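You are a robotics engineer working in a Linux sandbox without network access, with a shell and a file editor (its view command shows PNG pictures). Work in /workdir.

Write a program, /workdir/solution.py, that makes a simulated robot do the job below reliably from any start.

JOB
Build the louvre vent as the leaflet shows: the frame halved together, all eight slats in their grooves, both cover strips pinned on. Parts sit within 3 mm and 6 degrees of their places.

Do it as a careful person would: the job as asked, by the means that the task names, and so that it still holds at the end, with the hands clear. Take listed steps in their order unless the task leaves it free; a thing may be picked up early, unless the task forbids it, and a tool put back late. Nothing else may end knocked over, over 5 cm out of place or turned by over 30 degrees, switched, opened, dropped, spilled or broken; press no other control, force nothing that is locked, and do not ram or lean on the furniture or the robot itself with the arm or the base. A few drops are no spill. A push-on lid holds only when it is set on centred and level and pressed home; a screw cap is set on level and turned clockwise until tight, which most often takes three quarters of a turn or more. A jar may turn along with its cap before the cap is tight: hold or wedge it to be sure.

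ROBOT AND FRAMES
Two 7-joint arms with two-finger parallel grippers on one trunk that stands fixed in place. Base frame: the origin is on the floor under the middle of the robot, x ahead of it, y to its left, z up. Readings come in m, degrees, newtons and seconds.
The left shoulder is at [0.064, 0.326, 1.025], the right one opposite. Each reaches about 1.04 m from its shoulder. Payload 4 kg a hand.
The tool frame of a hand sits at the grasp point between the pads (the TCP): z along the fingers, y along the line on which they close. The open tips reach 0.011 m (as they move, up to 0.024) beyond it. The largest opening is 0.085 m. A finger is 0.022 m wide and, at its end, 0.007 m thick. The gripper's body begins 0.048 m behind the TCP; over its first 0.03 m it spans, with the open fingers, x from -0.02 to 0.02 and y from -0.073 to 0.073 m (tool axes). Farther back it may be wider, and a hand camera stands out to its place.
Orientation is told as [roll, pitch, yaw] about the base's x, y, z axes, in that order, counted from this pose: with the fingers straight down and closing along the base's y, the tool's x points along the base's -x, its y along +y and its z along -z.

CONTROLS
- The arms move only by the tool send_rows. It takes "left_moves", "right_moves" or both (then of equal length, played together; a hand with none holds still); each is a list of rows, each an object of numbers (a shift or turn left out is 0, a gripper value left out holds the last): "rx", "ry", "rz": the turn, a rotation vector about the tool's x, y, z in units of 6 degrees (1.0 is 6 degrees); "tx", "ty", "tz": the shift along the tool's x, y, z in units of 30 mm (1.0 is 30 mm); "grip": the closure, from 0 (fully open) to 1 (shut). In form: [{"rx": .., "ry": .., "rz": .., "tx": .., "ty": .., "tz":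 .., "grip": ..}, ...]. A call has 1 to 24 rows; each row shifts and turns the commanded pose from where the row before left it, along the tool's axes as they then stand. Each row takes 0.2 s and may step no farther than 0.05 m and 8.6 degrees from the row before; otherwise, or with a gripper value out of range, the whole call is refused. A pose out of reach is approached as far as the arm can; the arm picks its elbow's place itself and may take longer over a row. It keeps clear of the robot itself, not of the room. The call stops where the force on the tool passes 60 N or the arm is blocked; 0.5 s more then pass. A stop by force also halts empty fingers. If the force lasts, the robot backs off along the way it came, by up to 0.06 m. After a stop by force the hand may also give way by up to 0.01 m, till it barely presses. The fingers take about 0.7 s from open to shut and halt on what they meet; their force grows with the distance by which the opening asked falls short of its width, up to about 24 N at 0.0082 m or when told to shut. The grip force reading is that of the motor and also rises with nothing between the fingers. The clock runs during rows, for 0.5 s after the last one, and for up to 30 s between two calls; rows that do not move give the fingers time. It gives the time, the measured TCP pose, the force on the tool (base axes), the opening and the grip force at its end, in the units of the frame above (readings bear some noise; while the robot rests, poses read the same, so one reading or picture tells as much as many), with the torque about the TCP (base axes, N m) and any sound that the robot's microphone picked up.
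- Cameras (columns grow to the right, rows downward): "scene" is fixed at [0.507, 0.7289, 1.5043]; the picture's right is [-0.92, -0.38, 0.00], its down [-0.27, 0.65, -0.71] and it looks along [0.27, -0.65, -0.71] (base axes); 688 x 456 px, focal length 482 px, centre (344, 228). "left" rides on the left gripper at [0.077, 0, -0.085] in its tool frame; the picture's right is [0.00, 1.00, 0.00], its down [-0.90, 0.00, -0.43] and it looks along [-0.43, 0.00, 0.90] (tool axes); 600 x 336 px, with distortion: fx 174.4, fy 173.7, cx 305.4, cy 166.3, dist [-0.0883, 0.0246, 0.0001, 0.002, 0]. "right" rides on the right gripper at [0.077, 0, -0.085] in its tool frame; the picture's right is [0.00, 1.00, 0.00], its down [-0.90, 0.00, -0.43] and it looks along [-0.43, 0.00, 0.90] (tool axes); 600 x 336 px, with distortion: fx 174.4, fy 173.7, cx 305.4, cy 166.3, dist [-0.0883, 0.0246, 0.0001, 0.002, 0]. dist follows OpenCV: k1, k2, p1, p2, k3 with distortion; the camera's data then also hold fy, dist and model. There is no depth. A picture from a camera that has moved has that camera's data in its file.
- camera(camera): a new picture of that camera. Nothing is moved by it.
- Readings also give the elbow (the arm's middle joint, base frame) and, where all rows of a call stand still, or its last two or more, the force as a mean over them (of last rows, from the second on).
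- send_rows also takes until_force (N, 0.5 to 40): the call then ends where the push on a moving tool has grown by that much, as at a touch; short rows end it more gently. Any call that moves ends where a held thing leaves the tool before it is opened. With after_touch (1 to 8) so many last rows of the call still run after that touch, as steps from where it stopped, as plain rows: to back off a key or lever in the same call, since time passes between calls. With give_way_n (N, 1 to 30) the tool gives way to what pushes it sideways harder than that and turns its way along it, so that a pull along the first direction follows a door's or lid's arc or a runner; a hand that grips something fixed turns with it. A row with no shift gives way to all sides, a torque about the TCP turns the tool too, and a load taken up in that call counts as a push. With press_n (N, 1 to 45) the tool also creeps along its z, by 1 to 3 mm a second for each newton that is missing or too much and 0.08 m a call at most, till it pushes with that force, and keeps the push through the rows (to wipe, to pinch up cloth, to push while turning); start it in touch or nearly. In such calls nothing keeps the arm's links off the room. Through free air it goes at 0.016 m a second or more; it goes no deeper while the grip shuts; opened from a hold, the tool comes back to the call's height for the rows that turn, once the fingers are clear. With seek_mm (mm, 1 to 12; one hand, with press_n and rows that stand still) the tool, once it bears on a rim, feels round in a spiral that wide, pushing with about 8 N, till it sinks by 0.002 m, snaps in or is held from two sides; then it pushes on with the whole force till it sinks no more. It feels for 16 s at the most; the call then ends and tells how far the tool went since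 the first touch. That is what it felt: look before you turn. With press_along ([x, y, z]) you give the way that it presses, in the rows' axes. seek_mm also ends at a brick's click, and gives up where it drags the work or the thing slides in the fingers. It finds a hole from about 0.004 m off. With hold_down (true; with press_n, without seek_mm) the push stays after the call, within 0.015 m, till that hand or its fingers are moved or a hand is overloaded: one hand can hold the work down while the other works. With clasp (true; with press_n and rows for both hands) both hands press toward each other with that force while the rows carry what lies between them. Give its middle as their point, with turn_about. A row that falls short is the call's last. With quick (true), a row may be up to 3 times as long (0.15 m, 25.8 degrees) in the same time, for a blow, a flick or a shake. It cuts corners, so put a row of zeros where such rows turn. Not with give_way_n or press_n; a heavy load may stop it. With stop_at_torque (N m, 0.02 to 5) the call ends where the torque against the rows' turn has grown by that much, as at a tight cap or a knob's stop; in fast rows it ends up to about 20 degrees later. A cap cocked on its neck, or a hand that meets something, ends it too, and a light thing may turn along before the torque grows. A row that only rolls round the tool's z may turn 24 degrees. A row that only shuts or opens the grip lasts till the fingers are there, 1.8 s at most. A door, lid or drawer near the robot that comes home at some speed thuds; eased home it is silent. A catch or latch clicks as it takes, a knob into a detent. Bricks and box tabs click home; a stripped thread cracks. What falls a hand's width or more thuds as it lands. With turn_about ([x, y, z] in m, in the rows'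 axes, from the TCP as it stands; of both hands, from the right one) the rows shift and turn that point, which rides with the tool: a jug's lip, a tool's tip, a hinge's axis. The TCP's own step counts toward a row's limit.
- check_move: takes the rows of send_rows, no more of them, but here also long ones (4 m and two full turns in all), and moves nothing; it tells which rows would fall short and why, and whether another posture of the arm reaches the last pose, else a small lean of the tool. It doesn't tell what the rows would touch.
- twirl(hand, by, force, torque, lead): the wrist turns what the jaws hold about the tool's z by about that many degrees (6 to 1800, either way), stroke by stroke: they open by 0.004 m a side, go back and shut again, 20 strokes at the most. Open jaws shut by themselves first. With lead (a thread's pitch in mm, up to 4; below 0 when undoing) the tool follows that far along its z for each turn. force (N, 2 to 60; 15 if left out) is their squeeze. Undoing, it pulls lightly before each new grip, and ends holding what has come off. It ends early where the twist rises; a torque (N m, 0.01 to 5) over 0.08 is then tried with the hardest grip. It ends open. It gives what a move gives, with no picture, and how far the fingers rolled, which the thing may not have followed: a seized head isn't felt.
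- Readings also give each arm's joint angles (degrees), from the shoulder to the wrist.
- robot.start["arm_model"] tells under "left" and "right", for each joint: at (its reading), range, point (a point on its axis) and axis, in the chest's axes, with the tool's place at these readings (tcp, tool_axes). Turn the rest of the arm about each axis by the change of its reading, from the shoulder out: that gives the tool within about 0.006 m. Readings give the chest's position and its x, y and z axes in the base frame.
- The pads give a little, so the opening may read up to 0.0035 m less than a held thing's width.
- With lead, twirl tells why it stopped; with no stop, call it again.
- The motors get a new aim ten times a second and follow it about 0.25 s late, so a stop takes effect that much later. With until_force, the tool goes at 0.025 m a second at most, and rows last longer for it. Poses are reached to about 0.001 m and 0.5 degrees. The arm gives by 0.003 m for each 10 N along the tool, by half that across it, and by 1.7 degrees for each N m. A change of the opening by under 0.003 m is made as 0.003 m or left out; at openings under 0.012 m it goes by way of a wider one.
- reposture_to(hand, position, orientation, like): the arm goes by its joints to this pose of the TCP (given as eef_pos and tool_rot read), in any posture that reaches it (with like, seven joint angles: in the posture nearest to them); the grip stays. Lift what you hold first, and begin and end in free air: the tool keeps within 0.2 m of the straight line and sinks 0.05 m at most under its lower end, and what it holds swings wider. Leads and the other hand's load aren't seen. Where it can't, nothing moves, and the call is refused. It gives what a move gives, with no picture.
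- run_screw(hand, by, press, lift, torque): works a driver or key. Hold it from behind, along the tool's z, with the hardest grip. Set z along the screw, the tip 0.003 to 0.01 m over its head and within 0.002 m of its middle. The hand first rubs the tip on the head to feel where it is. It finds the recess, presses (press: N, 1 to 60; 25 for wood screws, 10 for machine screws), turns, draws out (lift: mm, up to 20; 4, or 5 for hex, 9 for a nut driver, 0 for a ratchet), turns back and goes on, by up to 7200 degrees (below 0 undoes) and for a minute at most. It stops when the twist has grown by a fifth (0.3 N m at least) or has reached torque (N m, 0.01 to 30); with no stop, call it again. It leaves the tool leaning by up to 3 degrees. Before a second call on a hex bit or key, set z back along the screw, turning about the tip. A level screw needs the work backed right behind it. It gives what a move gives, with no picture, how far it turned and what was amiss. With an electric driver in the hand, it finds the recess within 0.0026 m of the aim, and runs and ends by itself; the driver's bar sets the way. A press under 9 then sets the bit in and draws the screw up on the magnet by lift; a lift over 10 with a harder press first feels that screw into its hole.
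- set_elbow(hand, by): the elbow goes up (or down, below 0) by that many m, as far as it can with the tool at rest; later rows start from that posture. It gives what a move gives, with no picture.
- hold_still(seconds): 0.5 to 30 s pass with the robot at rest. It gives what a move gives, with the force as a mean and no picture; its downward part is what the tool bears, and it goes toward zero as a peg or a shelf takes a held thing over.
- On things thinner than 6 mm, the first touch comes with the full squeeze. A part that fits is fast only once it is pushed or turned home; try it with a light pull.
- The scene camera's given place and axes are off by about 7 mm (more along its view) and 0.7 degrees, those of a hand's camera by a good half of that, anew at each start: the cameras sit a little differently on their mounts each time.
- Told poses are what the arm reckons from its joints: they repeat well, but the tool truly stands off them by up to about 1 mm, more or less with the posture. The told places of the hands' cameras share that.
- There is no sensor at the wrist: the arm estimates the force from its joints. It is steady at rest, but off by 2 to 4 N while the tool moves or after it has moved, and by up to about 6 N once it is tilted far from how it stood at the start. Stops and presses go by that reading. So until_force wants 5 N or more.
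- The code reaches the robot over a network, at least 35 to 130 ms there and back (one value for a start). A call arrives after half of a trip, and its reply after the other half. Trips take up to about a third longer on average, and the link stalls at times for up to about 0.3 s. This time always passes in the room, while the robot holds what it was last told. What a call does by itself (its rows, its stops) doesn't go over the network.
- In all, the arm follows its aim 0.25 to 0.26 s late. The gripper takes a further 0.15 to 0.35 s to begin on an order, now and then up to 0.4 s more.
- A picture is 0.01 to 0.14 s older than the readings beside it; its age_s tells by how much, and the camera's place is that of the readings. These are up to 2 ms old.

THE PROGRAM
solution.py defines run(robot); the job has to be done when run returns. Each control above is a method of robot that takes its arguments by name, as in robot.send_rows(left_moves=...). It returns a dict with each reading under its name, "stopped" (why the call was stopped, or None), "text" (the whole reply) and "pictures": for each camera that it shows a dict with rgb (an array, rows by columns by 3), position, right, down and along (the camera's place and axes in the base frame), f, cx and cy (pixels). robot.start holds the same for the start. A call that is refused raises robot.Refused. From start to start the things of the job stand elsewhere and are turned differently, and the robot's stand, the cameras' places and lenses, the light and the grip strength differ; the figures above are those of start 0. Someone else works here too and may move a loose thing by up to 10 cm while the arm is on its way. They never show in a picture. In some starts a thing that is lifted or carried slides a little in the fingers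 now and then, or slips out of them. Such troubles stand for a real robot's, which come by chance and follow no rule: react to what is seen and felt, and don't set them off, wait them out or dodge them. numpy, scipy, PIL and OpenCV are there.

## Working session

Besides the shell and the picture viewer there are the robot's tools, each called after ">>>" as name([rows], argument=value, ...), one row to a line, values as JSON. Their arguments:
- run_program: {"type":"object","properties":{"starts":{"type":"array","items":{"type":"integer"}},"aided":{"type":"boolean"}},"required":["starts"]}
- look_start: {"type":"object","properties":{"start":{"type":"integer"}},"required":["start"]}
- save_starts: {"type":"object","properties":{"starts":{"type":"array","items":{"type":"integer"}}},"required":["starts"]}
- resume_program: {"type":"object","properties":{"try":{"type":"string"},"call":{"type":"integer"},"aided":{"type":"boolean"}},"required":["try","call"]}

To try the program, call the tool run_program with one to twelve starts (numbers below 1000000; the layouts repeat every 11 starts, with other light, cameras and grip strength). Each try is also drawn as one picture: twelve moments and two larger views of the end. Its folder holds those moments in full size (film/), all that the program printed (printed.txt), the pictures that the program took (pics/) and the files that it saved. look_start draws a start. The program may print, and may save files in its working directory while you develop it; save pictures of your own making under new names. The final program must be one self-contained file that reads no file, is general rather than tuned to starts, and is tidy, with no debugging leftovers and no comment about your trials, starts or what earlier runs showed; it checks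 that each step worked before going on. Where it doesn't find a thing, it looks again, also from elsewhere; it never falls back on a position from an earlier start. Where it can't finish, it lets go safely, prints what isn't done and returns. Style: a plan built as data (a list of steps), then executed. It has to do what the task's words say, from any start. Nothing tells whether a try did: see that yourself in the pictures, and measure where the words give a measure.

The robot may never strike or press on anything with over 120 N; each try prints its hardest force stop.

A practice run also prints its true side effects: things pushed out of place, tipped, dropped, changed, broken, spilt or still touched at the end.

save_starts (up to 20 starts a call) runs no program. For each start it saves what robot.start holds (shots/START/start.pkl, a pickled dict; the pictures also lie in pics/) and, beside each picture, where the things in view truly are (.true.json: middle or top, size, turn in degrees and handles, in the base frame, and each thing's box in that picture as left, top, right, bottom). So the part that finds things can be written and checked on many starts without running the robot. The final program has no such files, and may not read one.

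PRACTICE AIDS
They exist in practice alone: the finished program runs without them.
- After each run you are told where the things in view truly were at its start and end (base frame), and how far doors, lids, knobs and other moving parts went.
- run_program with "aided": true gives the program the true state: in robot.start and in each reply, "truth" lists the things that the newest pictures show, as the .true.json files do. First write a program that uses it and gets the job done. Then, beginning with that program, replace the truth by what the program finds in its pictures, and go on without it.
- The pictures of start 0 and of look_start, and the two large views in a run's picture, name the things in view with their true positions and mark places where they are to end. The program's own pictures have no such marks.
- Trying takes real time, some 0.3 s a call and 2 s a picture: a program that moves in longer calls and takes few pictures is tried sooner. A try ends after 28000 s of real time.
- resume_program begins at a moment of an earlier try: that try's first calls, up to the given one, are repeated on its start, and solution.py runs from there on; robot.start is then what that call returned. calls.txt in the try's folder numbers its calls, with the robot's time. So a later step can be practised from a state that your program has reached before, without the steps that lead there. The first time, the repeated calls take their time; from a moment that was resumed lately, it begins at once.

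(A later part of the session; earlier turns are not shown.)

```bash
cd /workdir; cat src/d_vision.py
```

```text
# ---------------------------------------------------------------- seeing

def finger_reach(width):
    """How far the finger tips stand beyond the tool's origin at an opening."""
    return 57.15 * np.sqrt(1 - (width / 114.3 - 0.103) ** 2) - 32.85


def gripper_outline(width):
    """The gripper as convex pieces, each a list of corners in the tool's axes."""
    pad, tip = width / 2, finger_reach(width)
    pieces = [(11, [(pad, tip), (pad + 7, tip), (pad + 7, tip - 38), (pad, tip - 38)]),
              (7, [(pad, tip - 7), (pad + 14, tip - 7), (pad + 14, tip - 50), (pad, tip - 50)]),
              (19, [(pad + 1, tip - 41), (pad + 14, tip - 41), (20, -80), (6, -80)]),
              (14, [(pad + 8, tip - 43), (pad + 30, tip - 43), (72, -88), (20, -88)]),
              (19, [(0, -54), (22, -60), (45, -85), (0, -90)])]
    return [[(x, side * y, z) for x in (-half, half) for y, z in corners] for half, corners in pieces for side in (-1, 1)]


class View:
    """A picture from a hand's camera."""

    def __init__(self, hand, picture):
        self.hand, self.tool, self.lens = hand, hand.pose, picture
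        self.held = [Part('', hand.load.shape, hand.load.pose)] if hand.load else []
        self.image = cv2.GaussianBlur(picture['rgb'].astype(np.float32), (0, 0), 0.6)
        self.told = shift(*hand.pose[:3, 3])
        self.told[:3, :3] = camera_axes(picture)
        self.warp = np.eye(4)  # from the table's coordinates to those that the arm reckons in here
        self.free = np.full(self.image.shape[:2], 255, np.uint8)
        for piece in gripper_outline(hand.width):
            points = [np.add(a, b) / 2 for a, b in itertools.combinations_with_replacement(piece, 2)]
            pixels = self.project(carry(inv(self.camera) @ self.tool, points))
            cv2.fillConvexPoly(self.free, cv2.convexHull(pixels.astype(np.int32)), 0)
        self.free = cv2.erode(self.free, np.ones((2 * hand.margin + 1,) * 2, np.uint8))
        self.free = cv2.erode(self.free, np.ones((7, 7), np.uint8), borderValue=0)

    @property
    def camera(self):
        return self.told @ self.hand.eye

    def project(self, points):
        k1, k2, p1, p2, k3 = self.lens['dist']
        depth = np.maximum(points[..., 2], 0.35 * norm(points, axis=-1))
        x, y = points[..., 0] / depth, points[..., 1] / depth
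        r = x * x + y * y
        scale = 1 + r * (k1 + r * (k2 + r * k3))
        return np.stack([self.lens['f'] * (x * scale + 2 * p1 * x * y + p2 * (r + 2 * x * x)) + self.lens['cx'],
                         self.lens['fy'] * (y * scale + p1 * (r + 2 * y * y) + 2 * p2 * x * y) + self.lens['cy']], -1)

    def shows(self, pixels):
        return sample(self.free, pixels) == 255


def camera_axes(picture):
    return Rotation.from_matrix(np.array([picture['right'], picture['down'], picture['along']]).T).as_matrix()


def sample(image, pixels):
    grid = np.atleast_2d(pixels[..., 0]).astype(np.float32), np.atleast_2d(pixels[..., 1]).astype(np.float32)
    return cv2.remap(image, *grid, cv2.INTER_LINEAR).reshape(pixels.shape[:-1] + image.shape[2:])


def placed(view, part):
    """The part's pose as the view's arm reckons it."""
    return part.pose if part is view.hand.load else view.warp @ part.pose


def shown_edges(view, part):
    return part.shape.held_edges if part is view.hand.load else part.shape.edges


def hidden(view, points, parts):
    """Which of the points lie behind one of the parts."""
    covered = np.zeros(len(points), bool)
    for part in parts:
        into = inv(placed(view, part))
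        start = carry(into, points)
        way = carry(into, view.camera[:3, 3]) - start + 1e-9
        for low, high in part.shape.boxes:
            a, b = (low + 0.5 - start) / way, (high - 0.5 - start) / way
            covered |= np.maximum(np.minimum(a, b).max(1), 0) < np.minimum(np.maximum(a, b).min(1), 1)
    return covered


COARSEST = 0.33  # pixels to a mm; where a face shows smaller than this, its edges run together


class Match:
    """The edges of a part that a view should show, and where the picture has them."""

    def __init__(self, view, part, parts, reach):
        self.view, self.part = view, part
        edges, pose = shown_edges(view, part), placed(view, part)
        to_camera = inv(view.camera) @ pose
        points = carry(to_camera, edges[:, 0])
        pixels = view.project(points)
        along, inward = (view.project(points + edges[:, k] @ to_camera[:3, :3].T) - pixels for k in (1, 2))
        length, signed = norm(along, axis=1) + 1e-9, edges[:, 2].any(1)
        along /= length[:, None]
        normal = along[:, ::-1] * (1, -1)
        breadth = np.where(signed, (normal * inward).sum(1), 1)
        keep = view.shows(pixels) & (norm(points, axis=1) < 420) & (np.minimum(length, abs(breadth)) > COARSEST)
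        keep[keep] = ~hidden(view, carry(pose, edges[keep, 0]), parts)
        self.edges, self.signed, pixels, along = edges[keep], signed[keep], pixels[keep], along[keep]
        if not keep.any():
            return
        self.normal = (normal * np.sign(breadth)[:, None])[keep]
        steps = np.arange(-reach - 1.5, reach + 1.51, 0.5)
        spots = pixels[:, None] + steps[:, None] * self.normal[:, None]
        profile = np.mean([sample(view.image, spots + k * along[:, None]) for k in (-0.8, 0, 0.8)], 0)
        slope = profile[:, 4:] - profile[:, :-4]
        slope = np.where(self.signed[:, None], slope @ part.shape.colour, 0.6 * norm(slope, axis=2))
        steps, rows = steps[2:-2], np.arange(len(pixels))
        peaks = (slope[:, 1:-1] >= slope[:, :-2]) & (slope[:, 1:-1] > slope[:, 2:])
        best = (peaks * slope[:, 1:-1] / (1 + (steps[1:-1] / reach) ** 2)).argmax(1)
        before, top, after = (slope[rows, best + k] for k in range(3))
        offset = steps[best + 1] + 0.25 * (before - after) / np.minimum(before - 2 * top + after, -1e-6)
        self.weight = peaks[rows, best] * np.clip(top / 10 - 0.5, 0, 1) * view.shows(spots[rows, best + 3])
        self.seen = pixels + np.clip(offset, -reach, reach)[:, None] * self.normal

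    def misfit(self):
        """Pixel errors, the points in the camera's axes and how the errors grow as the points move."""
        points = carry(inv(self.view.camera) @ placed(self.view, self.part), self.edges[:, 0])
        error = lambda moved: ((self.view.project(moved) - self.seen) * self.normal).sum(1)
        errors = error(points)
        return errors, points, np.stack([error(points + 0.01 * step) - errors for step in np.eye(3)], 1) / 0.01


# How freely a pose may change in a fit: along X, Y and Z and about them.
UNKNOWN = (30, 30, 0.01, 0.01, 0.01, 10)
STANDING = (3, 3, 0.01, 0.01, 0.01, 1.5)
LAID = (1, 1, 0.01, 0.01, 0.01, 0.4)
RESTING = (0.5, 0.5, 0.01, 0.01, 0.01, 0.08)
STILL = (0.1, 0.1, 0.01, 0.01, 0.01, 0.03)
RACKING = (0.1, 0.6, 0.01, 0.01, 0.01, 0.03)
JOINTED = (0.3, 0.4, 0.01, 0.01, 0.01, 0.3)
GROOVED = (1, 0.3, 3, 0.5, 2, 0.3)
IN_HAND = {SLAT: (0.01, 0.4, 4, 0.01, 0.01, 0.01), PIN: (3, 0.7, 0.3, 0.01, 0.01, 0.01)}  # little of these shows
WARP = (0.4, 0.4, 0.4, 0.1, 0.1, 0.1)
EYE = (5, 5, 5, 0.7, 0.7, 0.7)


def fit(views, loose, parts, reaches=(6, 4, 2.5, 2), calibrate=False):
    """Moves parts, views and, if asked, the cameras' mounts until the parts' edges lie on those in the pictures.

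    loose maps each part to be fitted to its freedom; parts are all that may hide something.
    Returns for each loose part how many of its lengthwise and crosswise edge samples were found and were in view.
    """
    hands = list({view.hand: None for view in views}) if calibrate else []
    slots = {thing: slice(6 * i, 6 * i + 6) for i, thing in enumerate([*loose, *views, *hands])}
    spread = np.r_[np.ravel([*loose.values()] + [WARP] * len(views) + [EYE] * len(hands)), 0.3]
    total = np.zeros(len(spread))  # the last entry is how far bright faces bloom, in pixels
    for reach in reaches:
        matches = [Match(view, part, parts, reach) for view in views for part in loose if len(shown_edges(view, part))]
        matches = [match for match in matches if len(match.edges)]
        blocks, errors, weights = [np.zeros((0, len(spread)))], [[]], [[]]
        for match in matches:
            view, part = match.view, match.part
            error, points, gradient = match.misfit()
            block = np.zeros((len(error), len(spread)))
            movers = [(thing, placed(view, thing), 1) for thing in (part, part.base) if thing in loose]
            movers += [(view.hand, view.camera, -1)] * calibrate
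            movers += [(view, view.camera, 1)] * (part is not view.hand.load)
            for thing, frame, sign in movers:
                into = inv(frame) @ view.camera
                pull = sign * gradient @ into[:3, :3].T
                block[:, slots[thing]] = np.c_[pull, np.radians(np.cross(carry(into, points), pull))]
            block[:, -1] = -1.0 * match.signed
            blocks.append(block)
            errors.append(error + block[:, -1] * total[-1])
            weights.append(match.weight)
        jacobian, errors, weights = np.vstack(blocks), np.concatenate(errors), np.concatenate(weights)
        step = np.zeros(len(spread))
        for scale in reach * np.geomspace(0.6, 0.2, 8):
            trust = jacobian.T * weights / (1 + ((errors + jacobian @ step) / scale) ** 2) / max(0.5, scale) ** 2
            step = -np.linalg.solve(trust @ jacobian + np.diag(spread ** -2.0), trust @ errors + total / spread ** 2)
        total += step
        for part in loose:
            move_with_riders(part, part.pose @ twist(step[slots[part]]), parts)
        for view in views:
            view.warp = view.camera @ twist(step[slots[view]]) @ inv(view.camera) @ view.warp
        for hand in hands:
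            hand.eye = hand.eye @ twist(step[slots[hand]])
    tally = {part: np.zeros((2, 2)) for part in loose}
    for match in matches:
        good = (match.weight > 0.3) & (abs(match.misfit()[0]) < 1.0)
        lengthwise = abs(match.edges[:, 1, match.part.shape.size.argmax()]) > 0.75
        tally[match.part] += [[(good & group).sum(), group.sum()] for group in (lengthwise, ~lengthwise)]
    return tally


def confirmed(tally):
    (long_found, long_shown), (cross_found, cross_shown) = tally
    return long_found >= max(6, 0.6 * long_shown) and cross_found >= 0.45 * cross_shown


# ---------------------------------------------------------------- finding parts that stand upright

CELL = 2.0
AREA = (470, 1050, -600, 600)  # the part of the table that is searched: x from, x to, y from, y to


def top_view(views, z):
    """The plane at height z in colours relative to the table's, and which cells of it were seen."""
    x, y = np.meshgrid(np.arange(*AREA[:2], CELL), np.arange(*AREA[2:], CELL), indexing='ij')
    plane = np.stack([x, y, np.full_like(x, z)], -1)
    total, weights = np.zeros((*x.shape, 3)), np.full(x.shape, 1e-12)
    for view in views:
        points = carry(inv(view.camera), plane)
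        pixels = view.project(points)
        steep = (view.camera[2, 3] - z) / norm(points, axis=-1)
        weight = view.shows(pixels) * (steep > 0.45) * steep ** 8
        colours = sample(view.image, pixels)
        table = (weight > 0) & (x > 530) & (x < 830) & (abs(y) < 520)
        if table.any():
            total += weight[..., None] * colours / np.median(colours[table], 0)
            weights += weight
    return (total / weights[..., None]).astype(np.float32), (weights > 1e-9).astype(np.float32)


def find_bars(views, shape, z, row=(0,), headings=range(-45, 46, 3)):
    """Poses at which the shape's top, or a row of them side by side, shows at height z, the likeliest first."""
    colours, seen = top_view(views, z)
    soft = cv2.blur(colours, (3, 3))
    tinted = (soft[..., 0] > 1.09 * soft[..., 1]) == (shape.colour is RED)
    layers = (colours @ shape.colour / shape.colour.sum()).astype(np.float32), seen, tinted.astype(np.float32)
    long = shape.size[:2].argmax()
    length, half = shape.size[long], shape.size[1 - long] / 2 / CELL
    spots = np.arange(-(length // 2 // CELL) - 12, length // 2 // CELL + 13) * CELL
    solid = np.any([(low[long] < spots) & (spots < high[long]) for low, high in shape.boxes if high[2] == shape.size[2]], 0)
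    side = int(np.hypot(*seen.shape))
    along = lambda image, kernel: cv2.filter2D(image, -1, (kernel / kernel.sum())[:, None], borderType=cv2.BORDER_CONSTANT)
    best, best_heading = np.zeros(seen.shape, np.float32), np.zeros(seen.shape)
    for angle in headings:
        warp = cv2.getRotationMatrix2D((seen.shape[1] / 2, seen.shape[0] / 2), -angle - 90 * long, 1)
        warp[:, 2] += (side - seen.shape[1]) / 2, (side - seen.shape[0]) / 2
        image, known, tint = (cv2.blur(cv2.warpAffine(layer, warp, (side, side)), (3, 3)) for layer in layers)
        inner, outer = max(round(half - 3), 0), round(half + 3)
        rise = np.minimum(*(np.roll(image, way * inner, 1) - np.roll(image, way * outer, 1) for way in (-1, 1)))
        known = (cv2.blur(known, (2 * outer + 1, 1)) > 0.99).astype(np.float32)
        bar = known * tint * np.tanh(np.maximum(rise, 0) / 0.3)
        score = along(bar, solid) / np.maximum(along(known, solid), 0.85) - 0.4 * along(bar, ~solid)
        score = np.mean([np.roll(score, round(offset / CELL), 1) for offset in row], 0)
        score = cv2.warpAffine(score, warp, seen.shape[::-1], flags=cv2.WARP_INVERSE_MAP | cv2.INTER_LINEAR)
        best_heading[score > best] = angle
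        best = np.maximum(best, score)
    peaks = np.argwhere((best == cv2.dilate(best, np.ones((9, 9)))) & (best > 0.3))
    return [shift(AREA[0] + CELL * i, AREA[2] + CELL * j, z - shape.size[2]) @ turn('z', best_heading[i, j])
            for i, j in sorted(peaks, key=lambda peak: -best[tuple(peak)])]


def find_leaflet(views, z):
    """The leaflet's pose, or None if it isn't near; its paper is much brighter and bluer than the table."""
    colours, _ = top_view(views, z)
    paper = (colours[..., 2] > np.maximum(1.6, colours[..., 0])).astype(np.float32)
    grid = np.stack(np.meshgrid(*[CELL * np.arange(-110, 111)] * 2, 0, indexing='ij'), -1)[:, :, 0]
    best, pose = 0.4, None
    for angle in range(-30, 31, 2):
        behind, along, _ = np.moveaxis(carry(turn('z', -angle), grid), 2, 0)
        foot = np.sign(behind) * (abs(behind) < 12) * (abs(along) < 210)
        _, score, _, (j, i) = cv2.minMaxLoc(cv2.filter2D(paper, -1, foot / (foot > 0).sum()))
        if score > best:
            best, pose = score, shift(AREA[0] + CELL * i, AREA[2] + CELL * j, z) @ turn('z', angle) @ shift(100)
    return pose


def table_edge(views, z):
    """The x at which the table begins in front of the robot; the floor and the table's trim are bluer than its top."""
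    colours, seen = top_view(views, z)
    band = slice(int((-200 - AREA[2]) / CELL), int((200 - AREA[2]) / CELL))
    off = (colours[:70, band, 2] > 1.2 * colours[:70, band, 0]) | (seen[:70, band] == 0)
    return AREA[0] + CELL * (np.nonzero(np.r_[1, off.mean(1)] > 0.3)[0].max())
```

```bash
cd /workdir; cat src/d_wsearch.py src/e_hand.py src/e_pinch.py
```

```text
# ---------------------------------------------------------------- finding a part however it lies

def cast(view, parts, table):
    """For each pixel: how far its ray runs, where it ends, and on which face (three to a part, -1 for the table)."""
    lens, (rows, columns) = view.lens, view.free.shape
    pixels = np.dstack(np.meshgrid(np.arange(columns), np.arange(rows))).reshape(-1, 1, 2).astype(np.float32)
    matrix = np.array([[lens['f'], 0, lens['cx']], [0, lens['fy'], lens['cy']], [0, 0, 1]])
    camera = inv(view.warp) @ view.camera
    rays = np.c_[cv2.undistortPoints(pixels, matrix, np.array(lens['dist']))[:, 0], np.ones(len(pixels))] @ camera[:3, :3].T
    rays /= norm(rays, axis=1, keepdims=True)
    far, face = (table - camera[2, 3]) / np.minimum(rays[:, 2], -1e-3), np.full(len(rays), -1)
    for index, part in enumerate(parts):
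        start, way = carry(inv(part.pose), camera[:3, 3])[:, None], (rays @ part.pose[:3, :3] + 1e-9).T.copy()
        for low, high in part.shape.boxes:
            a, b = (low[:, None] - start) / way, (high[:, None] - start) / way
            enter = np.minimum(a, b)
            depth = enter.max(0)
            hit = (depth > 0) & (depth < np.maximum(a, b).min(0)) & (depth < far - 1e-3)
            far[hit], face[hit] = depth[hit], 3 * index + enter[:, hit].argmax(0)
    ends = camera[:3, 3] + far[:, None] * rays
    return far.reshape(rows, columns), ends.reshape(rows, columns, 3), face.reshape(rows, columns)


class Clues:
    """What in a view speaks for a missing part: its colour and edges where the known parts don't explain them."""

    def __init__(self, view, shape, known, table):
        self.view, known = view, known + view.held
        far, ends, face = cast(view, known, table)
        printed = np.array([part.shape is LEAFLET for part in known] + [False])[face // 3]
        self.far = np.where((view.free > 0) & ~printed, far, 0)
        logs = np.log(cv2.GaussianBlur(view.image, (0, 0), 0.7) + 4)
        bare = (view.free > 0) & (face < 0) & (abs(ends[..., :2] - (740, 0)) < (200, 520)).all(2)
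        logs -= np.median(logs[bare], 0) if bare.any() else np.median(logs, (0, 1))
        tint = logs[..., :2] - logs[..., 1:]
        expected = np.array([part.shape.tint for part in known] + [(0, 0)])[face // 3]
        dx, dy = (cv2.Sobel(np.dstack([logs[..., 1], 2.5 * tint]), -1, k, 1 - k) / 8 for k in (1, 0))
        grain = np.dstack([(dx * dx - dy * dy).sum(2), (2 * dx * dy).sum(2)])  # edges by twice their direction
        power = norm(grain, axis=2)
        grain *= (power / (cv2.dilate(power, np.ones((3, 3))) + 0.03 ** 2) ** 2)[..., None]
        colour = np.tanh((np.square(tint - expected).sum(2) - np.square(tint - shape.tint).sum(2)) / 0.012)
        if shape is PIN:  # it is bright, unlike the yellow shade between slats, and too slim to have plain faces
            colour = np.maximum(np.minimum(colour, 3 * logs[..., 1] + 1), -0.3)
        else:
            colour -= 0.6 * norm(grain, axis=2)
        explained = cv2.morphologyEx((face + 1).astype(np.uint8), cv2.MORPH_GRADIENT, np.ones((3, 3))) > 0
        self.layers = np.dstack([colour, grain * np.where(explained, 0.3, 1)[..., None]])
        self.maps = None

    def soften(self, blur):
        soft = cv2.GaussianBlur(self.layers, (0, 0), blur) * (1, 0.5 + blur, 0.5 + blur)
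        self.maps = np.dstack([self.far, soft]).astype(np.float32)

    def colour_at(self, points):
        points = carry(inv(self.view.camera) @ self.view.warp, points)
        far, colour = sample(self.maps[..., :2], self.view.project(points).reshape(1000, -1, 2)).reshape(-1, 2).T
        return colour * (norm(points, axis=1) < far + 8)

    def score(self, poses, skin):
        """How much speaks for the skin at each pose, and how much would at the best."""
        into, skin = (inv(self.view.camera) @ self.view.warp @ poses).astype(np.float32), skin.astype(np.float32)
        turned = lambda vectors: vectors @ into[:, :3, :3].transpose(0, 2, 1)
        points = turned(skin[:, :3]) + into[:, None, :3, 3]
        distance, pixels = norm(points, axis=2), self.view.project(points)
        a, b = (-(turned(skin[:, k:k + 3]) * points).sum(2) / distance for k in (3, 6))
        far, colour, cosine, sine = np.moveaxis(sample(self.maps, pixels), 2, 0)
        tangent = np.cross(skin[:, 3:6], skin[:, 6:9])
        edge = tangent.any(1)
        rounded = edge & (norm(tangent, axis=1) < 0.9)  # such edges show only as outlines
        weight = np.where(rounded, a * b < 0, np.maximum(a, b) > 0) * (distance < far + 4) * skin[:, 9]
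        dx, dy = np.moveaxis(self.view.project(points[:, edge] + turned(tangent[edge])) - pixels[:, edge], 2, 0)
        weight[:, ~edge] *= 0.12 * a[:, ~edge]
        weight[:, edge] *= np.hypot(dx, dy) / norm(tangent[edge], axis=1)
        colour[:, edge] = ((dy * dy - dx * dx) * cosine[:, edge] - 2 * dx * dy * sine[:, edge]) / (dx * dx + dy * dy + 1e-9) - 0.2
        return (weight * colour).sum(1), weight.sum(1)


def laden_shape(base, riders):
    """What a part and those that ride on it show from above."""
    members = [base] * (base.shape is not FRAME) + riders
    skin = np.vstack([moved_skin(part.pose, part.shape.skin) for part in members])
    skin = skin[(np.maximum(skin[:, 5], skin[:, 8]) > 0.7) & (gaps(skin[:, :3] + 3 * UP, members, 0) > 0)]
    tint = np.mean(list({part.shape.tint for part in members}), 0)
    return Shape(base.shape.size, None, tint, skin=moved_skin(inv(base.pose), skin))


def guess_poses(shape, spots, table, upright, rng):
    """Random ways for the shape to lie at the spots, as poses of its middle axes."""
    count = len(spots)
    plain = rng.random((3, count)) < [[0.5], [0.8], [0.4]]
    angles = np.c_[np.where(plain[0], 90 * rng.integers(4, size=count), rng.uniform(0, 360, count)),
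                   rng.normal(0, np.where(plain[1], 6, 15)), rng.uniform(0, 360, count)]
    poses = np.tile(np.eye(4), (count, 1, 1))
    poses[:, :3, :3] = Rotation.from_euler('xyz', angles * ((0, 0, 1) if upright else 1), degrees=True).as_matrix()
    poses[:, :2, 3] = spots
    half = abs(shape.size @ shape.axes[:3, :3]) / 2
    poses[:, 2, 3] = table + abs(poses[:, 2, :3]) @ half + np.where(plain[2] | upright, 0, rng.uniform(0, 56, count))
    return poses


def guess_pin_poses(clues, spots, table, rng):
    """Random ways for a pin to lie, as poses of its head, at those spots and heights that have its colour."""
    heads = np.c_[spots.repeat(4, 0), table + rng.uniform(6, 85, 4 * len(spots))]
    likely = heads[np.argsort(-sum(clue.colour_at(heads) for clue in clues))[:1500]]
    poses = np.tile(np.eye(4), (60000, 1, 1))
    poses[:, :3, :3] = Rotation.from_quat(rng.normal(size=(len(poses), 4))).as_matrix()
    poses[:, :3, 3] = rng.normal(rng.choice(likely, len(poses)), 1.5)
    return poses


def search(views, shape, known, table, spots, rng, upright=False):
    """The likeliest pose of a shape about the spots, and the share of what could speak for it that does."""
    clues = [Clues(view, shape, known, table) for view in views]
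    pivot = shift(z=13 * (shape is PIN)) @ shape.axes
    skin = moved_skin(inv(pivot), shape.skin)
    some = lambda count: skin[rng.permutation(len(skin))[:count]]

    def rate(poses, rows, solid=False):
        batches = np.array_split(poses, len(poses) // 2000 + 1)
        scores = np.concatenate([sum(clue.score(batch, rows)[0] for clue in clues) for batch in batches])
        if solid:
            points = rows[:, :3] @ poses[:, :3, :3].transpose(0, 2, 1) + poses[:, None, :3, 3]
            sunk = np.maximum(-0.7 - gaps(points.reshape(-1, 3), known, table), 0).reshape(len(poses), -1)
            scores -= 0.05 * len(clues) * np.minimum(sunk, 5) @ rows[:, 9]
        return scores

    stride = np.array([8, 4, 0, 0, 0, 2] if upright else [4, 4, 4, 0, 12, 12] if shape is PIN else [8, 4, 4, 12, 3, 3])
    for clue in clues:
        clue.soften(4)
    poses = guess_pin_poses(clues, spots, table, rng) if shape is PIN else guess_poses(shape, spots, table, upright, rng)
    poses = poses[np.argsort(-rate(poses, some(40)))[:4000]]
    for blur, keep, tries, step in ((4, 120, 12, 1), (2, 30, 25, 0.5), (1, 6, 60, 0.25), (0.6, 2, 120, 0.1)):
        for clue in clues:
            clue.soften(blur)
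        rows, kept = some(round(250 / blur)), []
        for pose in poses[np.argsort(-rate(poses, rows, blur < 4))]:
            if len(kept) < keep and all(abs(pose - other)[:3].dot([20, 20, 20, 1]).max() > 8 * step for other in kept):
                kept.append(pose)
        poses = np.array(kept)
        for _ in range(8):
            size = len(poses), tries, 6
            steps = step * stride * rng.normal(size=size) * rng.choice([0, 0.4, 1.2], size) * (np.arange(tries) > 0)[:, None]
            changes = np.tile(np.eye(4), (len(poses) * tries, 1, 1))
            changes[:, :3, 3] = steps.reshape(-1, 6)[:, :3]
            changes[:, :3, :3] = Rotation.from_rotvec(steps.reshape(-1, 6)[:, 3:], degrees=True).as_matrix()
            trials = np.repeat(poses, tries, 0) @ changes
            scores = rate(trials, rows, blur < 4).reshape(size[:2])
            poses = trials.reshape(-1, tries, 4, 4)[np.arange(len(poses)), scores.argmax(1)]
    best = poses[[scores.max(1).argmax()]]
    found, possible = np.sum([clue.score(best, skin) for clue in clues], 0)[:, 0]
    return best[0] @ inv(pivot), found / (possible + 0.2 * shape.size.sum() * len(clues))


# ---------------------------------------------------------------- hands

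WRIST = 309.0  # from the tool's origin back to the wrist
REACH = 715.0  # from shoulder to wrist, with some to spare
JITTER = np.diag(np.square([0.33] * 3 + [0.16] * 3))  # of the arm about its commanded pose


@functools.lru_cache(None)
def gripper_points(width):
    """Points on the gripper, its camera and the wrist in the tool's axes."""
    points = []
    for index, piece in enumerate(gripper_outline(width)):
        spacing, half, profile = (4.0, 7.0, 10.0)[min(index // 2, 2)], piece[-1][0], np.array(piece[:4])
        for start, end in zip(profile, np.roll(profile, 1, 0)):
            for point in np.linspace(start, end, int(norm(end - start) / spacing) + 1, endpoint=False):
                points += [(x, *point[1:]) for x in np.linspace(-half, half, int(2 * half / spacing) + 2)]
    points += itertools.product(range(50, 101, 12), range(-24, 25, 12), (-74, -94, -114))
    points += [48 * out - z * UP for out in compass(16) for z in range(100, 320, 20)]
    return np.array(points)


class Hand:
    """One arm with its gripper and camera. Goals are given in the table's coordinates."""

    def __init__(self, robot, name):
        self.robot, self.name, self.side = robot, name, 1 if name == 'left' else -1
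        self.load, self.grip = None, None  # the held part and its pose in the tool's axes
        self.warp, self.margin = np.eye(4), 12
        self.read(robot.start, anchor=True)
        picture = robot.start['pictures'][name]
        self.eye = shift(*(1000 * np.array(picture['position']) - self.pose[:3, 3]) @ camera_axes(picture))

    def read(self, reply, anchor=False):
        value = lambda key: np.array(reply[f'{self.name}_{key}'], float)
        self.pose = shift(*1000 * value('eef_pos')) @ turn('xyz', value('tool_rot')) @ DOWN
        self.width, self.force = 1000 * value('width'), value('contact_force')
        if anchor:
            self.aim, self.doubt = self.pose, JITTER
        if self.load:
            self.load.pose = self.pose @ self.grip

    @property
    def at(self):
        """The commanded pose."""
        return inv(self.warp) @ self.aim

    @property
    def load_at(self):
        """Where the held part is."""
        return inv(self.warp) @ self.load.pose

    @property
    def load_points(self):
        return carry(self.grip, self.load.shape.hull) if self.load else ()

    def stretch(self, tool):
        return norm(carry(tool, (0, 0, -WRIST)) - (60, 330 * self.side, 1025))

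    def yaw(self, tool):
        """The heading of the closing axis, counted the way that the wrist can turn."""
        return self.side * ((self.side * np.degrees(np.arctan2(-tool[0, 1], tool[1, 1])) + 70) % 360 - 70)

    def reaches(self, tool):
        return 330 < self.stretch(tool) < REACH and -35 < self.side * self.yaw(tool) < 250

    def rows(self, goals, pace, swing):
        """Rows through the goals, of pace mm and swing degrees at the most, and the pose that they end at."""
        poses = [self.aim]
        for goal in goals:
            start, goal = poses[-1], self.warp @ goal
            way = untwist(inv(start) @ goal)
            count = int(max(norm(way[:3]) / pace, norm(way[3:]) / swing)) + 1
            poses += [blend(start, goal, (index + 1) / count) for index in range(count)]
        return [dict(zip(('tx', 'ty', 'tz', 'rx', 'ry', 'rz'), (untwist(inv(a) @ b) / [30, 30, 30, 6, 6, 6]).tolist()))
                for a, b in zip(poses, poses[1:])], poses[-1]

    def can_follow(self, goals):
        rows, _ = self.rows(goals, 400, 80)
        try:
            return 'every row is in reach' in self.robot.check_move(**{f'{self.name}_moves': rows})['text']
        except self.robot.Refused:
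            return False

    def view(self):
        return View(self, self.robot.camera(camera=self.name)['pictures'][self.name])

    def reposture(self, goal, like):
        angles = Rotation.from_matrix((goal @ DOWN)[:3, :3]).as_euler('xyz', degrees=True)
        self.read(self.robot.reposture_to(hand=self.name, position=(goal[:3, 3] / 1000).tolist(),
                                          orientation=angles.tolist(), like=list(like)), anchor=True)

    def send(self, rows, **options):
        reply = self.robot.send_rows(**{f'{self.name}_moves': rows}, **options)
        self.read(reply, anchor=bool(reply['stopped']))
        if self.load and (self.width < 3 or 'left the tool' in str(reply['stopped'])):
            part, self.load = self.load, None
            part.astray = True
            raise Trouble(f'the {part.name} slipped out of the fingers')
        return reply['stopped']

    def fingers(self, opening):
        self.send([{'grip': 1 - opening / 85}])

    def take(self, part, grip):
        self.load, self.grip = part, grip
        part.pose, part.base = self.pose @ grip, None

    def release(self, play):
        """Opens the fingers by so many mm."""
        self.load.pose, self.load = self.load_at, None
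        self.fingers(min(self.width + play, 85))

    def move(self, *goals, opening=None, pace=45.0, contact=False, **options):
        """Goes through the goals at pace mm a row. Returns why the arm stopped early, if it did."""
        rows, end = self.rows(goals, pace, 8)
        if opening is not None:
            rows[0]['grip'] = 1 - opening / 85
        for first in range(0, len(rows), 24):
            stopped = self.send(rows[first:first + 24], **options)
            if stopped:
                return stopped
        self.follow(end, contact)
        return None

    def follow(self, aim, contact):
        """Rows add to a commanded pose that is never told, so it is filtered from the readings in free air."""
        back = inv(aim) @ self.aim
        spread = np.kron(np.eye(2), back[:3, :3])
        spread[:3, 3:] = np.radians(np.cross(back[:3, 3], back[:3, :3].T).T)
        self.aim, self.doubt = aim, spread @ self.doubt @ spread.T + 0.02 * JITTER
        if not contact:
            error = untwist(inv(aim) @ self.pose)
            if error @ np.linalg.solve(self.doubt + JITTER, error) > 150:
                self.aim, self.doubt = self.pose, JITTER
            else:
                gain = self.doubt @ inv(self.doubt + JITTER)
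                self.aim, self.doubt = aim @ twist(gain @ error), self.doubt - gain @ self.doubt

    def bring(self, *poses, **options):
        """Moves the held part through the poses."""
        return self.move(*(pose @ inv(self.grip) for pose in poses), **options)

    def short_of(self, goal, way):
        """How far the tool stands short of the goal along a way."""
        return (goal - inv(self.warp) @ self.pose)[:3, 3] @ way / norm(way)

    def ease(self, *poses):
        """Eases the held part through the poses into a joint. Returns whether it went all the way."""
        tools = [self.at, *(pose @ inv(self.grip) for pose in poses)]
        stopped = self.move(*tools[1:], pace=2.5, until_force=10, contact=True)
        return not stopped and self.short_of(tools[-1], (tools[-1] - tools[-2])[:3, 3]) < 2.5

    def feel(self, goal, step=2.0):
        """Goes to the goal in steps. Returns by how many mm something that it met keeps it short, else 0.

        The arm yields so softly that a touch shows in its lag long before it shows in the force.
        """
        start = self.at
        way = (goal - start)[:3, 3]
        for share in np.linspace(0, 1, int(norm(way) / step) + 2)[1:]:
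            aim = blend(start, goal, share)
            if self.move(aim, contact=True) or self.short_of(aim, way) > 1.6:
                return max(self.short_of(goal, way), 0.1)
        return 0.0


# ---------------------------------------------------------------- grasps

def grasp(shape, x, y, depth, yaw, lean):
    """A tool pose in a part's axes with the finger tips that deep under its top."""
    return shift(x, y, shape.size[2] - depth) @ stance(yaw, lean) @ shift(z=-24)


def fingertip(spot, yaw, lean, lowest=True):
    """The tool pose that puts the lowest edge of the shut finger tips at the spot, or else their foremost edge."""
    return spot @ stance(yaw, lean) @ shift(np.copysign(11, -lean if lowest else lean), 0, -24)


# For a part that stands upright: the grasp and the opening to come with.
USUAL = {END: (grasp(END, -15, 0, 20, 0, 28), 30), SLAT: (grasp(SLAT, -20, 0, 12, 0, 28), 16),
         STRIP: (grasp(STRIP, 0, -12, 5.5, -90, -24), 40), PIN: (grasp(PIN, 0, 0, 11.5, 0, 28), 26)}
SIDE_GRASP = grasp(FAR_SIDE, 0, -20, 24, -90, -24)

# One way to take a part: the tool's pose in its axes before and after the fingers shut, its width and the opening.
Pinch = namedtuple('Pinch', 'merit approach hold width opening')


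def slack(grip):
    """The ways, in its own axes, in which a pinched part can slide and turn between the pads."""
    across = abs(grip[1, :3]) > 0.7
    return np.r_[~across, across]


def bar_pinches(shape, pose):
    """The ways to pinch a bar from above, across its thickness or its height, squarely or askew.

    Taken askew by its narrow faces it turns square in the fingers; taken by its wide ones it stays as it lies.
    """
    size = abs(shape.size @ shape.axes[:3, :3]).round()
    for square, skew in itertools.product(range(0, 360, 90), range(-45, 46, 15)):
        across, deep = size[:0:-1] if square % 180 else size[1:]
        inset, sine, cosine = min(deep / 2, 6), np.sin(np.radians(abs(skew))), np.cos(np.radians(skew))
        face = shape.axes @ turn('x', square) @ shift(z=deep / 2 - inset)
        askew, stays = face @ turn('x', skew), abs(skew) > np.degrees(np.arctan2(deep, across))
        if tilt(pose @ askew) > 52 or (stays and abs(skew) > 30):
            continue
        span = across * cosine + 2 * inset * sine
        for lean, yaw, overlap in itertools.product((-28, -14, 0, 14, 28), (0, 180), (3.5, 5, 6.5, 9, 12)):
            corner = 11 * np.sin(np.radians(abs(lean)))
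            depth = overlap - corner + across / 2 * sine - inset * cosine
            tool = shift(z=-depth) @ stance(yaw, lean) @ shift(z=-finger_reach(across))
            for x, margin in itertools.product(range(-60, 61, 15), (3.5, 8)):
                merit = 0.7 * min(overlap - corner / 2, 9) - 0.06 * abs(skew) - abs(x) * size.prod() / 2e6
                approach = askew @ shift(x) @ tool
                yield Pinch(merit, approach, approach if stays else face @ shift(x) @ tool,
                            span if stays else across, round(span + 2 * margin))


def pin_pinches(pose):
    """The ways to pinch a pin from above, by its head or its shank. The closing axis then counts as its Y."""
    for z, width, leans in ((31, 16, (50, 35, 20, 0, -30, -45, -60, -70, -80, -90)),
                            (11, 7.5, (90, 115, 140, 180, -140, -115, -90))):
        for azimuth, lean, beyond, margin in itertools.product(range(0, 360, 12), leans, (2, 3.5, 5, 7), (6, 14)):
            hold = shift(z=z) @ stance(0, lean) @ shift(z=beyond - 24)
            approach = turn('z', azimuth) @ hold
            if tilt(pose @ approach) > 130:
                yield Pinch(0.8 * beyond - 0.01 * abs(lean), approach, hold, width, round(width + margin))
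```

```bash
cd /workdir; cat src/f_bench.py
```

```text
# ---------------------------------------------------------------- the bench: where things are, and the way between them

HOME = {'left': (shift(480, 360, 1020) @ stance(20), (-27, 26, -60, 79, 22, 88, 135)),
        'right': (shift(480, -400, 1020) @ stance(-60), (-15, 18, -25, 90, 8, 75, 115))}
# Where the hands look over the table from: x, y, height, yaw, lean, roll.
TOUR = {'right': [(660, -130, 210, 0, 12, 0), (700, -250, 140, -20, 30, 15), (690, -380, 200, -90, 0, 12),
                  (720, -260, 130, -170, -25, 0), (690, -70, 160, -90, -20, 15)],
        'left': [(660, 290, 210, 0, 12, 0), (680, 390, 190, 90, 0, -12), (720, 330, 120, 10, 28, -15),
                 (660, 60, 130, -10, 25, 35)]}
# How the left hand looks at one spot from all round: yaw, lean, roll. The right hand mirrors it.
ROUND = [(0, 30, 0), (0, 10, 38), (0, 10, -38), (90, 25, -10), (90, -30, -10)]
# A look is fitted closely first and, failing that, widely: pixels searched in each round, and the least freedom.
FITS = [((6, 4, 2.5, 2), 0), ((14, 10, 6, 4, 2.5, 2), (10, 10, 0, 0, 0, 4))]
FOUND = 0.2  # the share of clues at which a search has found its part


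class Bench:
    def __init__(self, robot):
        self.left, self.right = self.hands = Hand(robot, 'left'), Hand(robot, 'right')
        self.rng = np.random.default_rng(1)
        self.table = 740.0  # a first guess; the survey measures it
        self.far, self.near = Part('far side', FAR_SIDE), Part('near side', NEAR_SIDE)
        self.ends = [Part(f'end {i + 1}', END) for i in range(2)]
        self.slats = [Part(f'slat {i + 1}', SLAT) for i in range(8)]
        self.strips = [Part(f'cover strip {i + 1}', STRIP) for i in range(2)]
        self.pins = [Part(f'pin {i + 1}', PIN) for i in range(4)]
        self.rack, self.block = Part('slat rack', RACK), Part('pin block', BLOCK)
        self.leaflet = Part('leaflet', LEAFLET)
        self.parts = [self.far, self.near, *self.ends, *self.slats, *self.strips, *self.pins,
                      self.rack, self.block, self.leaflet]
        self.frame = Part('frame', FRAME)  # what has been built rides on it
        self.done = set()                  # names of steps; a step that fits a part has that part's name

    def other(self, hand):
        return self.right if hand is self.left else self.left

    def holder(self, part):
        return next((hand for hand in self.hands if hand.load is part), None)

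    def known(self, *but):
        """The parts that lie at known places."""
        return [part for part in self.parts
                if part.pose is not None and not part.astray and not self.holder(part) and part not in but]

    def level(self, pose, z=0.0):
        """The pose set upright at a height over the table."""
        return shift(*pose[:2, 3], self.table + z) @ turn('z', heading(pose))

    def span(self, y, inset=0.0):
        """The pose of a bar from the near side to the far side at their own Y."""
        far, near = carry(self.far.pose, (-inset, y, 0)), carry(self.near.pose, (inset, y, 0))
        return shift(*(far + near) / 2) @ turn('z', np.degrees(np.arctan2(*(far - near)[1::-1])))

    # ------------------------------------------------------------ getting about

    def room(self, tool, opening, parts):
        """The least gap between the gripper at a pose and the table or the parts."""
        return gaps(carry(tool, gripper_points(round(opening))), parts, self.table).min()

    def ceiling(self):
        """The height at which things are carried."""
        tops = [carry(part.pose, part.shape.corners)[:, 2].max() for part in self.known(self.leaflet)]
        return max([self.table + (90 if any(part.astray for part in self.parts) else 50), *tops]) + 12

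    def rise(self, tool, load):
        """How far the tool has to be raised to clear everything on the table; load holds points that it carries."""
        lowest = carry(tool, [*gripper_points(40), *load])[:, 2].min()
        return max(0, self.ceiling() + (0 if len(load) else 15) - lowest)

    def excess(self, hand, tool, load):
        """By how many mm the tool is too far out for the arm, and too near the leaflet."""
        leaflet = [self.leaflet] * (self.leaflet.pose is not None)
        gap = gaps(carry(tool, np.vstack([gripper_points(40), *load])), leaflet, 0).min()
        return np.maximum([hand.stretch(tool) - REACH, 10 - gap], 0)

    def way(self, hand, start, goal, load=()):
        """Tool poses that lead to the goal over everything on the table, and round the front of the leaflet."""
        raised = lambda pose: shift(z=self.rise(pose, load)) @ pose
        first, last, yaws = raised(start), raised(goal), (hand.yaw(start), hand.yaw(goal))
        middle = blend(first, last, 0.5)
        if abs(yaws[1] - yaws[0]) > 120:
            middle = shift(620, hand.side * max(0, hand.side * middle[1, 3]), self.table + 130) @ stance(np.mean(yaws))
        allowed = np.maximum(self.excess(hand, first, load), self.excess(hand, last, load)) + 1
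        for back in range(0, 161, 20):
            over = first, raised(shift(-back) @ middle), last
            between = [blend(a, b, share) for a, b in zip(over, over[1:]) for share in np.linspace(0, 1, 9)]
            if all((self.excess(hand, pose, load) < allowed).all() for pose in between):
                break
        sag = max(self.rise(pose, load) for pose in between)
        return [shift(z=sag) @ pose for pose in over] + [goal]

    def travel(self, hand, goal, opening=None):
        """Takes the tool to the goal; the other hand gets out of the way first unless it holds something."""
        other = self.other(hand)
        if not other.load and norm((other.at - HOME[other.name][0])[:3, 3]) > 20 and goal is not HOME[hand.name][0]:
            self.park(other)
        if hand.move(*self.way(hand, hand.at, goal, hand.load_points), opening=opening, pace=30 if hand.load else 45):
            raise Trouble(f'the {hand.name} arm was stopped on its way')

    def park(self, hand):
        self.travel(hand, HOME[hand.name][0])

    def view_from(self, hand, tool):
        """A picture from the pose, or from as near it as the hand can safely go."""
        tool = shift(z=self.rise(tool, hand.load_points)) @ tool
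        while self.excess(hand, tool, hand.load_points).any() and tool[0, 3] > 500:
            tool = shift(-10, np.clip(330 * hand.side - tool[1, 3], -4, 4)) @ tool
        self.travel(hand, tool, opening=None if hand.load else 0)
        return hand.view()

    # ------------------------------------------------------------ checking on things

    def look(self, hand, loose, needed, stations=()):
        """Measures the loose parts and the hand's load, from where the hand is or from the stations.

        Needed parts that aren't there are marked as astray. Returns the tally of each part's edges.
        """
        views, loose = [self.view_from(hand, tool) for tool in stations] or [hand.view()], dict(loose)
        if hand.load:
            loose[hand.load] = IN_HAND.get(hand.load.shape, np.where(slack(hand.grip), 4, 0.4))
        before = {part: part.pose for part in [*self.parts, self.frame]}
        for reaches, least in FITS:
            eased = {part: free if part.base in loose or part is hand.load else np.maximum(free, least)
                     for part, free in loose.items()}
            tally = fit(views, eased, self.known() + [hand.load] * bool(hand.load), reaches)
            tally[self.frame] = sum((tally[part] for part in loose if part.base is self.frame), np.zeros((2, 2)))
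            missed = [part for part in needed if not confirmed(tally[part])]
            if not missed:
                hand.warp = views[-1].warp
                return tally
            for part, pose in before.items():
                part.pose = pose
            for view in views:
                view.warp = np.eye(4)
        for part in missed:
            self.mislay(part)
        raise Trouble(f'the {missed[0].name} is not where it was')

    def mislay(self, part):
        """Marks a part to be searched for. Once the frame has a joint, its bars go astray only with it."""
        if part.base is self.frame and part.shape.colour is RED:
            part = self.frame
        if part is self.frame and not any(end.base is part for end in self.ends):
            self.near.base = self.far.base = None
            self.mislay(self.near)
            part = self.far
        part.astray = True
        self.done.discard(part.name)

    def frame_freedom(self, loosely=False):
        """How freely the frame and the bars on it may move in a look."""
        jointed = all(end.base is self.frame for end in self.ends) and not loosely
        freedoms = {NEAR_SIDE: STILL, FAR_SIDE: RACKING, END: JOINTED, STRIP: LAID} if jointed else {}
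        return {self.frame: STANDING, **{part: freedoms.get(part.shape, LAID) for part in self.known()
                                         if part.base is self.frame and part.shape not in (SLAT, PIN)}}

    # ------------------------------------------------------------ the first look at everything

    def tour(self, wander=0.0):
        return [self.view_from(hand, shift(*self.rng.uniform(-wander, wander, 2)) @ shift(x, y, self.table + z) @ stance(*angles))
                for hand in (self.right, self.left) for x, y, z, *angles in TOUR[hand.name]]

    def survey(self):
        """Finds all parts, the table's height, the true places of the hands' cameras and a site for the vent."""
        again = self.far.pose is not None
        for hand in (self.right, self.left):
            if again:
                self.park(hand)
            hand.reposture(*HOME[hand.name])
        views = self.tour(20 * again)
        boards = [part for part in self.parts if len(part.shape.edges)]
        self.identify(views)
        fit(views, dict.fromkeys(boards, (30, 30, 10, 0.01, 0.01, 10)), boards, (12, 9, 6, 4, 2.5, 2), calibrate=True)
        self.table = np.mean([part.pose[2, 3] for part in [self.far, self.near, *self.ends, *self.strips]])
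        self.leaflet.pose = find_leaflet(views, self.table)
        self.touch_table()
        for view in views:
            view.warp = np.eye(4)
        self.identify(views)
        tally = fit(views, dict.fromkeys(boards, UNKNOWN), boards, (5, 3, 2, 2), calibrate=True)
        for part in boards:
            if not confirmed(tally[part]):
                raise Trouble(f'the {part.name} was not found')
        self.rack.pose = self.level(blend(self.slats[0].pose, self.slats[-1].pose, 0.5))
        for slat in self.slats:
            slat.base = self.rack
        for pin, y in zip(self.pins, PIN_ROW):
            pin.pose, pin.base = self.block.pose @ shift(0, y, BLOCK_FLOOR), self.block
        self.homes = {part: part.pose for part in self.parts}
        self.frame.pose = self.site = self.choose_site(table_edge(views, self.table))
        self.left.margin = self.right.margin = 4

    def identify(self, views):
        found = []

        def take(shape, top, count, order, **options):
            poses = []
            for pose in find_bars(views, shape, self.table + top, **options):
                if len(poses) < count and all(clearance(shape, pose, other) > -4 for other in found):
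                    poses.append(pose)
                    found.append(Part('', shape, pose))
            if len(poses) < count:
                raise Trouble('not all parts were found')
            return sorted(poses, key=lambda pose: -pose[order, 3])

        self.far.pose, self.near.pose = take(FAR_SIDE, HEIGHT, 2, 0)
        self.ends[0].pose, self.ends[1].pose = take(END, HEIGHT, 2, 1)
        self.strips[0].pose, self.strips[1].pose = take(STRIP, 12, 2, 1, headings=range(-135, -44, 3))
        row, = take(SLAT, RACK_FLOOR + 42, 1, 1, row=SLAT_ROW)
        self.block.pose, = take(BLOCK, 20, 1, 1)
        for slat, y in zip(self.slats, SLAT_ROW):
            slat.pose = row @ shift(y=y)

    def touch_table(self):
        """Pictures give heights only roughly, so the near side's top is touched."""
        hand = self.right
        tool = lambda z: fingertip(self.level(self.near.pose, HEIGHT + z) @ shift(-2, -40), -90, -15)
        self.travel(hand, tool(6))
        short = hand.feel(tool(-8), 1.5)
        hand.move(tool(30))
        if not 2 < short < 13:
            raise Trouble('the near side was not felt where it was seen')
        self.table += short - 8

    def choose_site(self, edge):
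        """A free place for the vent at which both arms reach all that they have to."""
        things = [*self.ends, *self.strips, self.slats[0], self.block]

        def cost(site):
            room = min(clearance(FRAME, site, thing) for thing in things)
            front = carry(site, [(-104, -164, 0), (-104, 164, 0)])[:, 0].min() - edge
            reach = max(self.left.stretch(site @ shift(y=SLAT_ROW[0]) @ SEAT @ shift(z=55) @ USUAL[SLAT][0]),
                        self.right.stretch(site @ shift(0, JOINT_Y, 55) @ USUAL[END][0]))
            return reach + 5 * max(0, 25 - room) + 5 * max(0, 10 - front) + 0.5 * abs(heading(site))

        return min((shift(x, y, self.table) @ turn('z', angle) for x in range(620, 711, 10)
                    for y in range(-40, 51, 10) for angle in range(-21, 4, 3)), key=cost)

    # ------------------------------------------------------------ searching for what fell or was moved

    def look_round(self, spot):
        """Views of a spot from several sides, fitted to the parts that are known."""
        spot = shift(*spot[:2], self.table + 20)
        hand = min(self.hands, key=lambda hand: (not hand.load, hand.stretch(spot @ DOWN)))
        views = [self.view_from(hand, spot @ stance(*angles * (hand.side, 1, hand.side)) @ shift(-48, 0, -125))
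                 for angles in ROUND + self.rng.uniform(-5, 5, (len(ROUND), 3))]
        loose = {part: LAID for part in self.known(self.leaflet) if not part.upset and part.base is not self.frame}
        if not self.frame.astray:
            loose.update(self.frame_freedom())
        fit(views, {part: free for part, free in loose.items() if part.shape is not PIN}, self.known())
        return views

    def find(self, part, views):
        """Moves a part, and those that ride on it, to where it is now: near its last place, or else anywhere."""
        riders = [other for other in self.parts if other.base is part]
        shape, known = laden_shape(part, riders) if riders else part.shape, self.known(part, *riders)
        middle = lambda pose: (pose @ shape.axes)[:2, 3]
        seek = lambda views, spots: search(views, shape, known, self.table, spots, self.rng, bool(riders))
        pose, share = seek(views, self.rng.normal(middle(part.pose), 60, (80000, 2)))
        if share < FOUND:
            pose, share = seek(views + self.tour(20), self.rng.uniform((510, -560), (900, 560), (250000, 2)))
        if share < 1.5 * FOUND or norm(middle(pose) - middle(part.pose)) > 45:
            pose, share = seek(self.look_round(middle(pose)), self.rng.normal(middle(pose), 15, (30000, 2)))
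        if share < FOUND:
            raise Trouble(f'the {part.name} was not found')
        looks_alike = shape.flips + [turn('z', 180)]
        move_with_riders(part, max((pose @ flip for flip in looks_alike),
                                   key=lambda pose: 3 * pose[2, 2] + np.trace(pose[:3, :3].T @ part.pose[:3, :3])), self.parts)

    def locate(self, part):
        """Finds a part that is astray. If it stood in the rack or the block, that may be what has moved."""
        views, base = self.look_round((part.pose @ part.shape.axes)[:3, 3]), part.base
        if base in (self.rack, self.block):
            before = part.pose
            self.find(base, views)
            if norm((part.pose - before)[:3, 3]) > 4:
                part.astray = False
                return
        part.base = None
        self.find(part, views)
        part.astray = False
        if part is not self.frame:
            part.upset = not self.stands_ready(part)

    def stands_ready(self, part):
        """Whether a part that was found stands upright on something, within reach of its usual grasp."""
        floor = min((0, RACK_FLOOR, HEIGHT / 2, HEIGHT), key=lambda z: abs(self.table + z - part.pose[2, 3]))
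        pose = self.level(part.pose, floor)
        if part.shape is PIN or abs(carry(pose, part.shape.corners) - carry(part.pose, part.shape.corners)).max() > 4.5:
            return False
        hand = self.left if part.shape is SLAT else self.right
        hold, opening = USUAL.get(part.shape, (SIDE_GRASP, 40))
        for flipped in (pose, pose @ turn('z', 180))[:len(part.shape.flips)]:
            if hand.reaches(flipped @ hold) and self.room(flipped @ hold, opening, self.known(part)) > 1:
                part.pose = flipped
                return True
        return False
```

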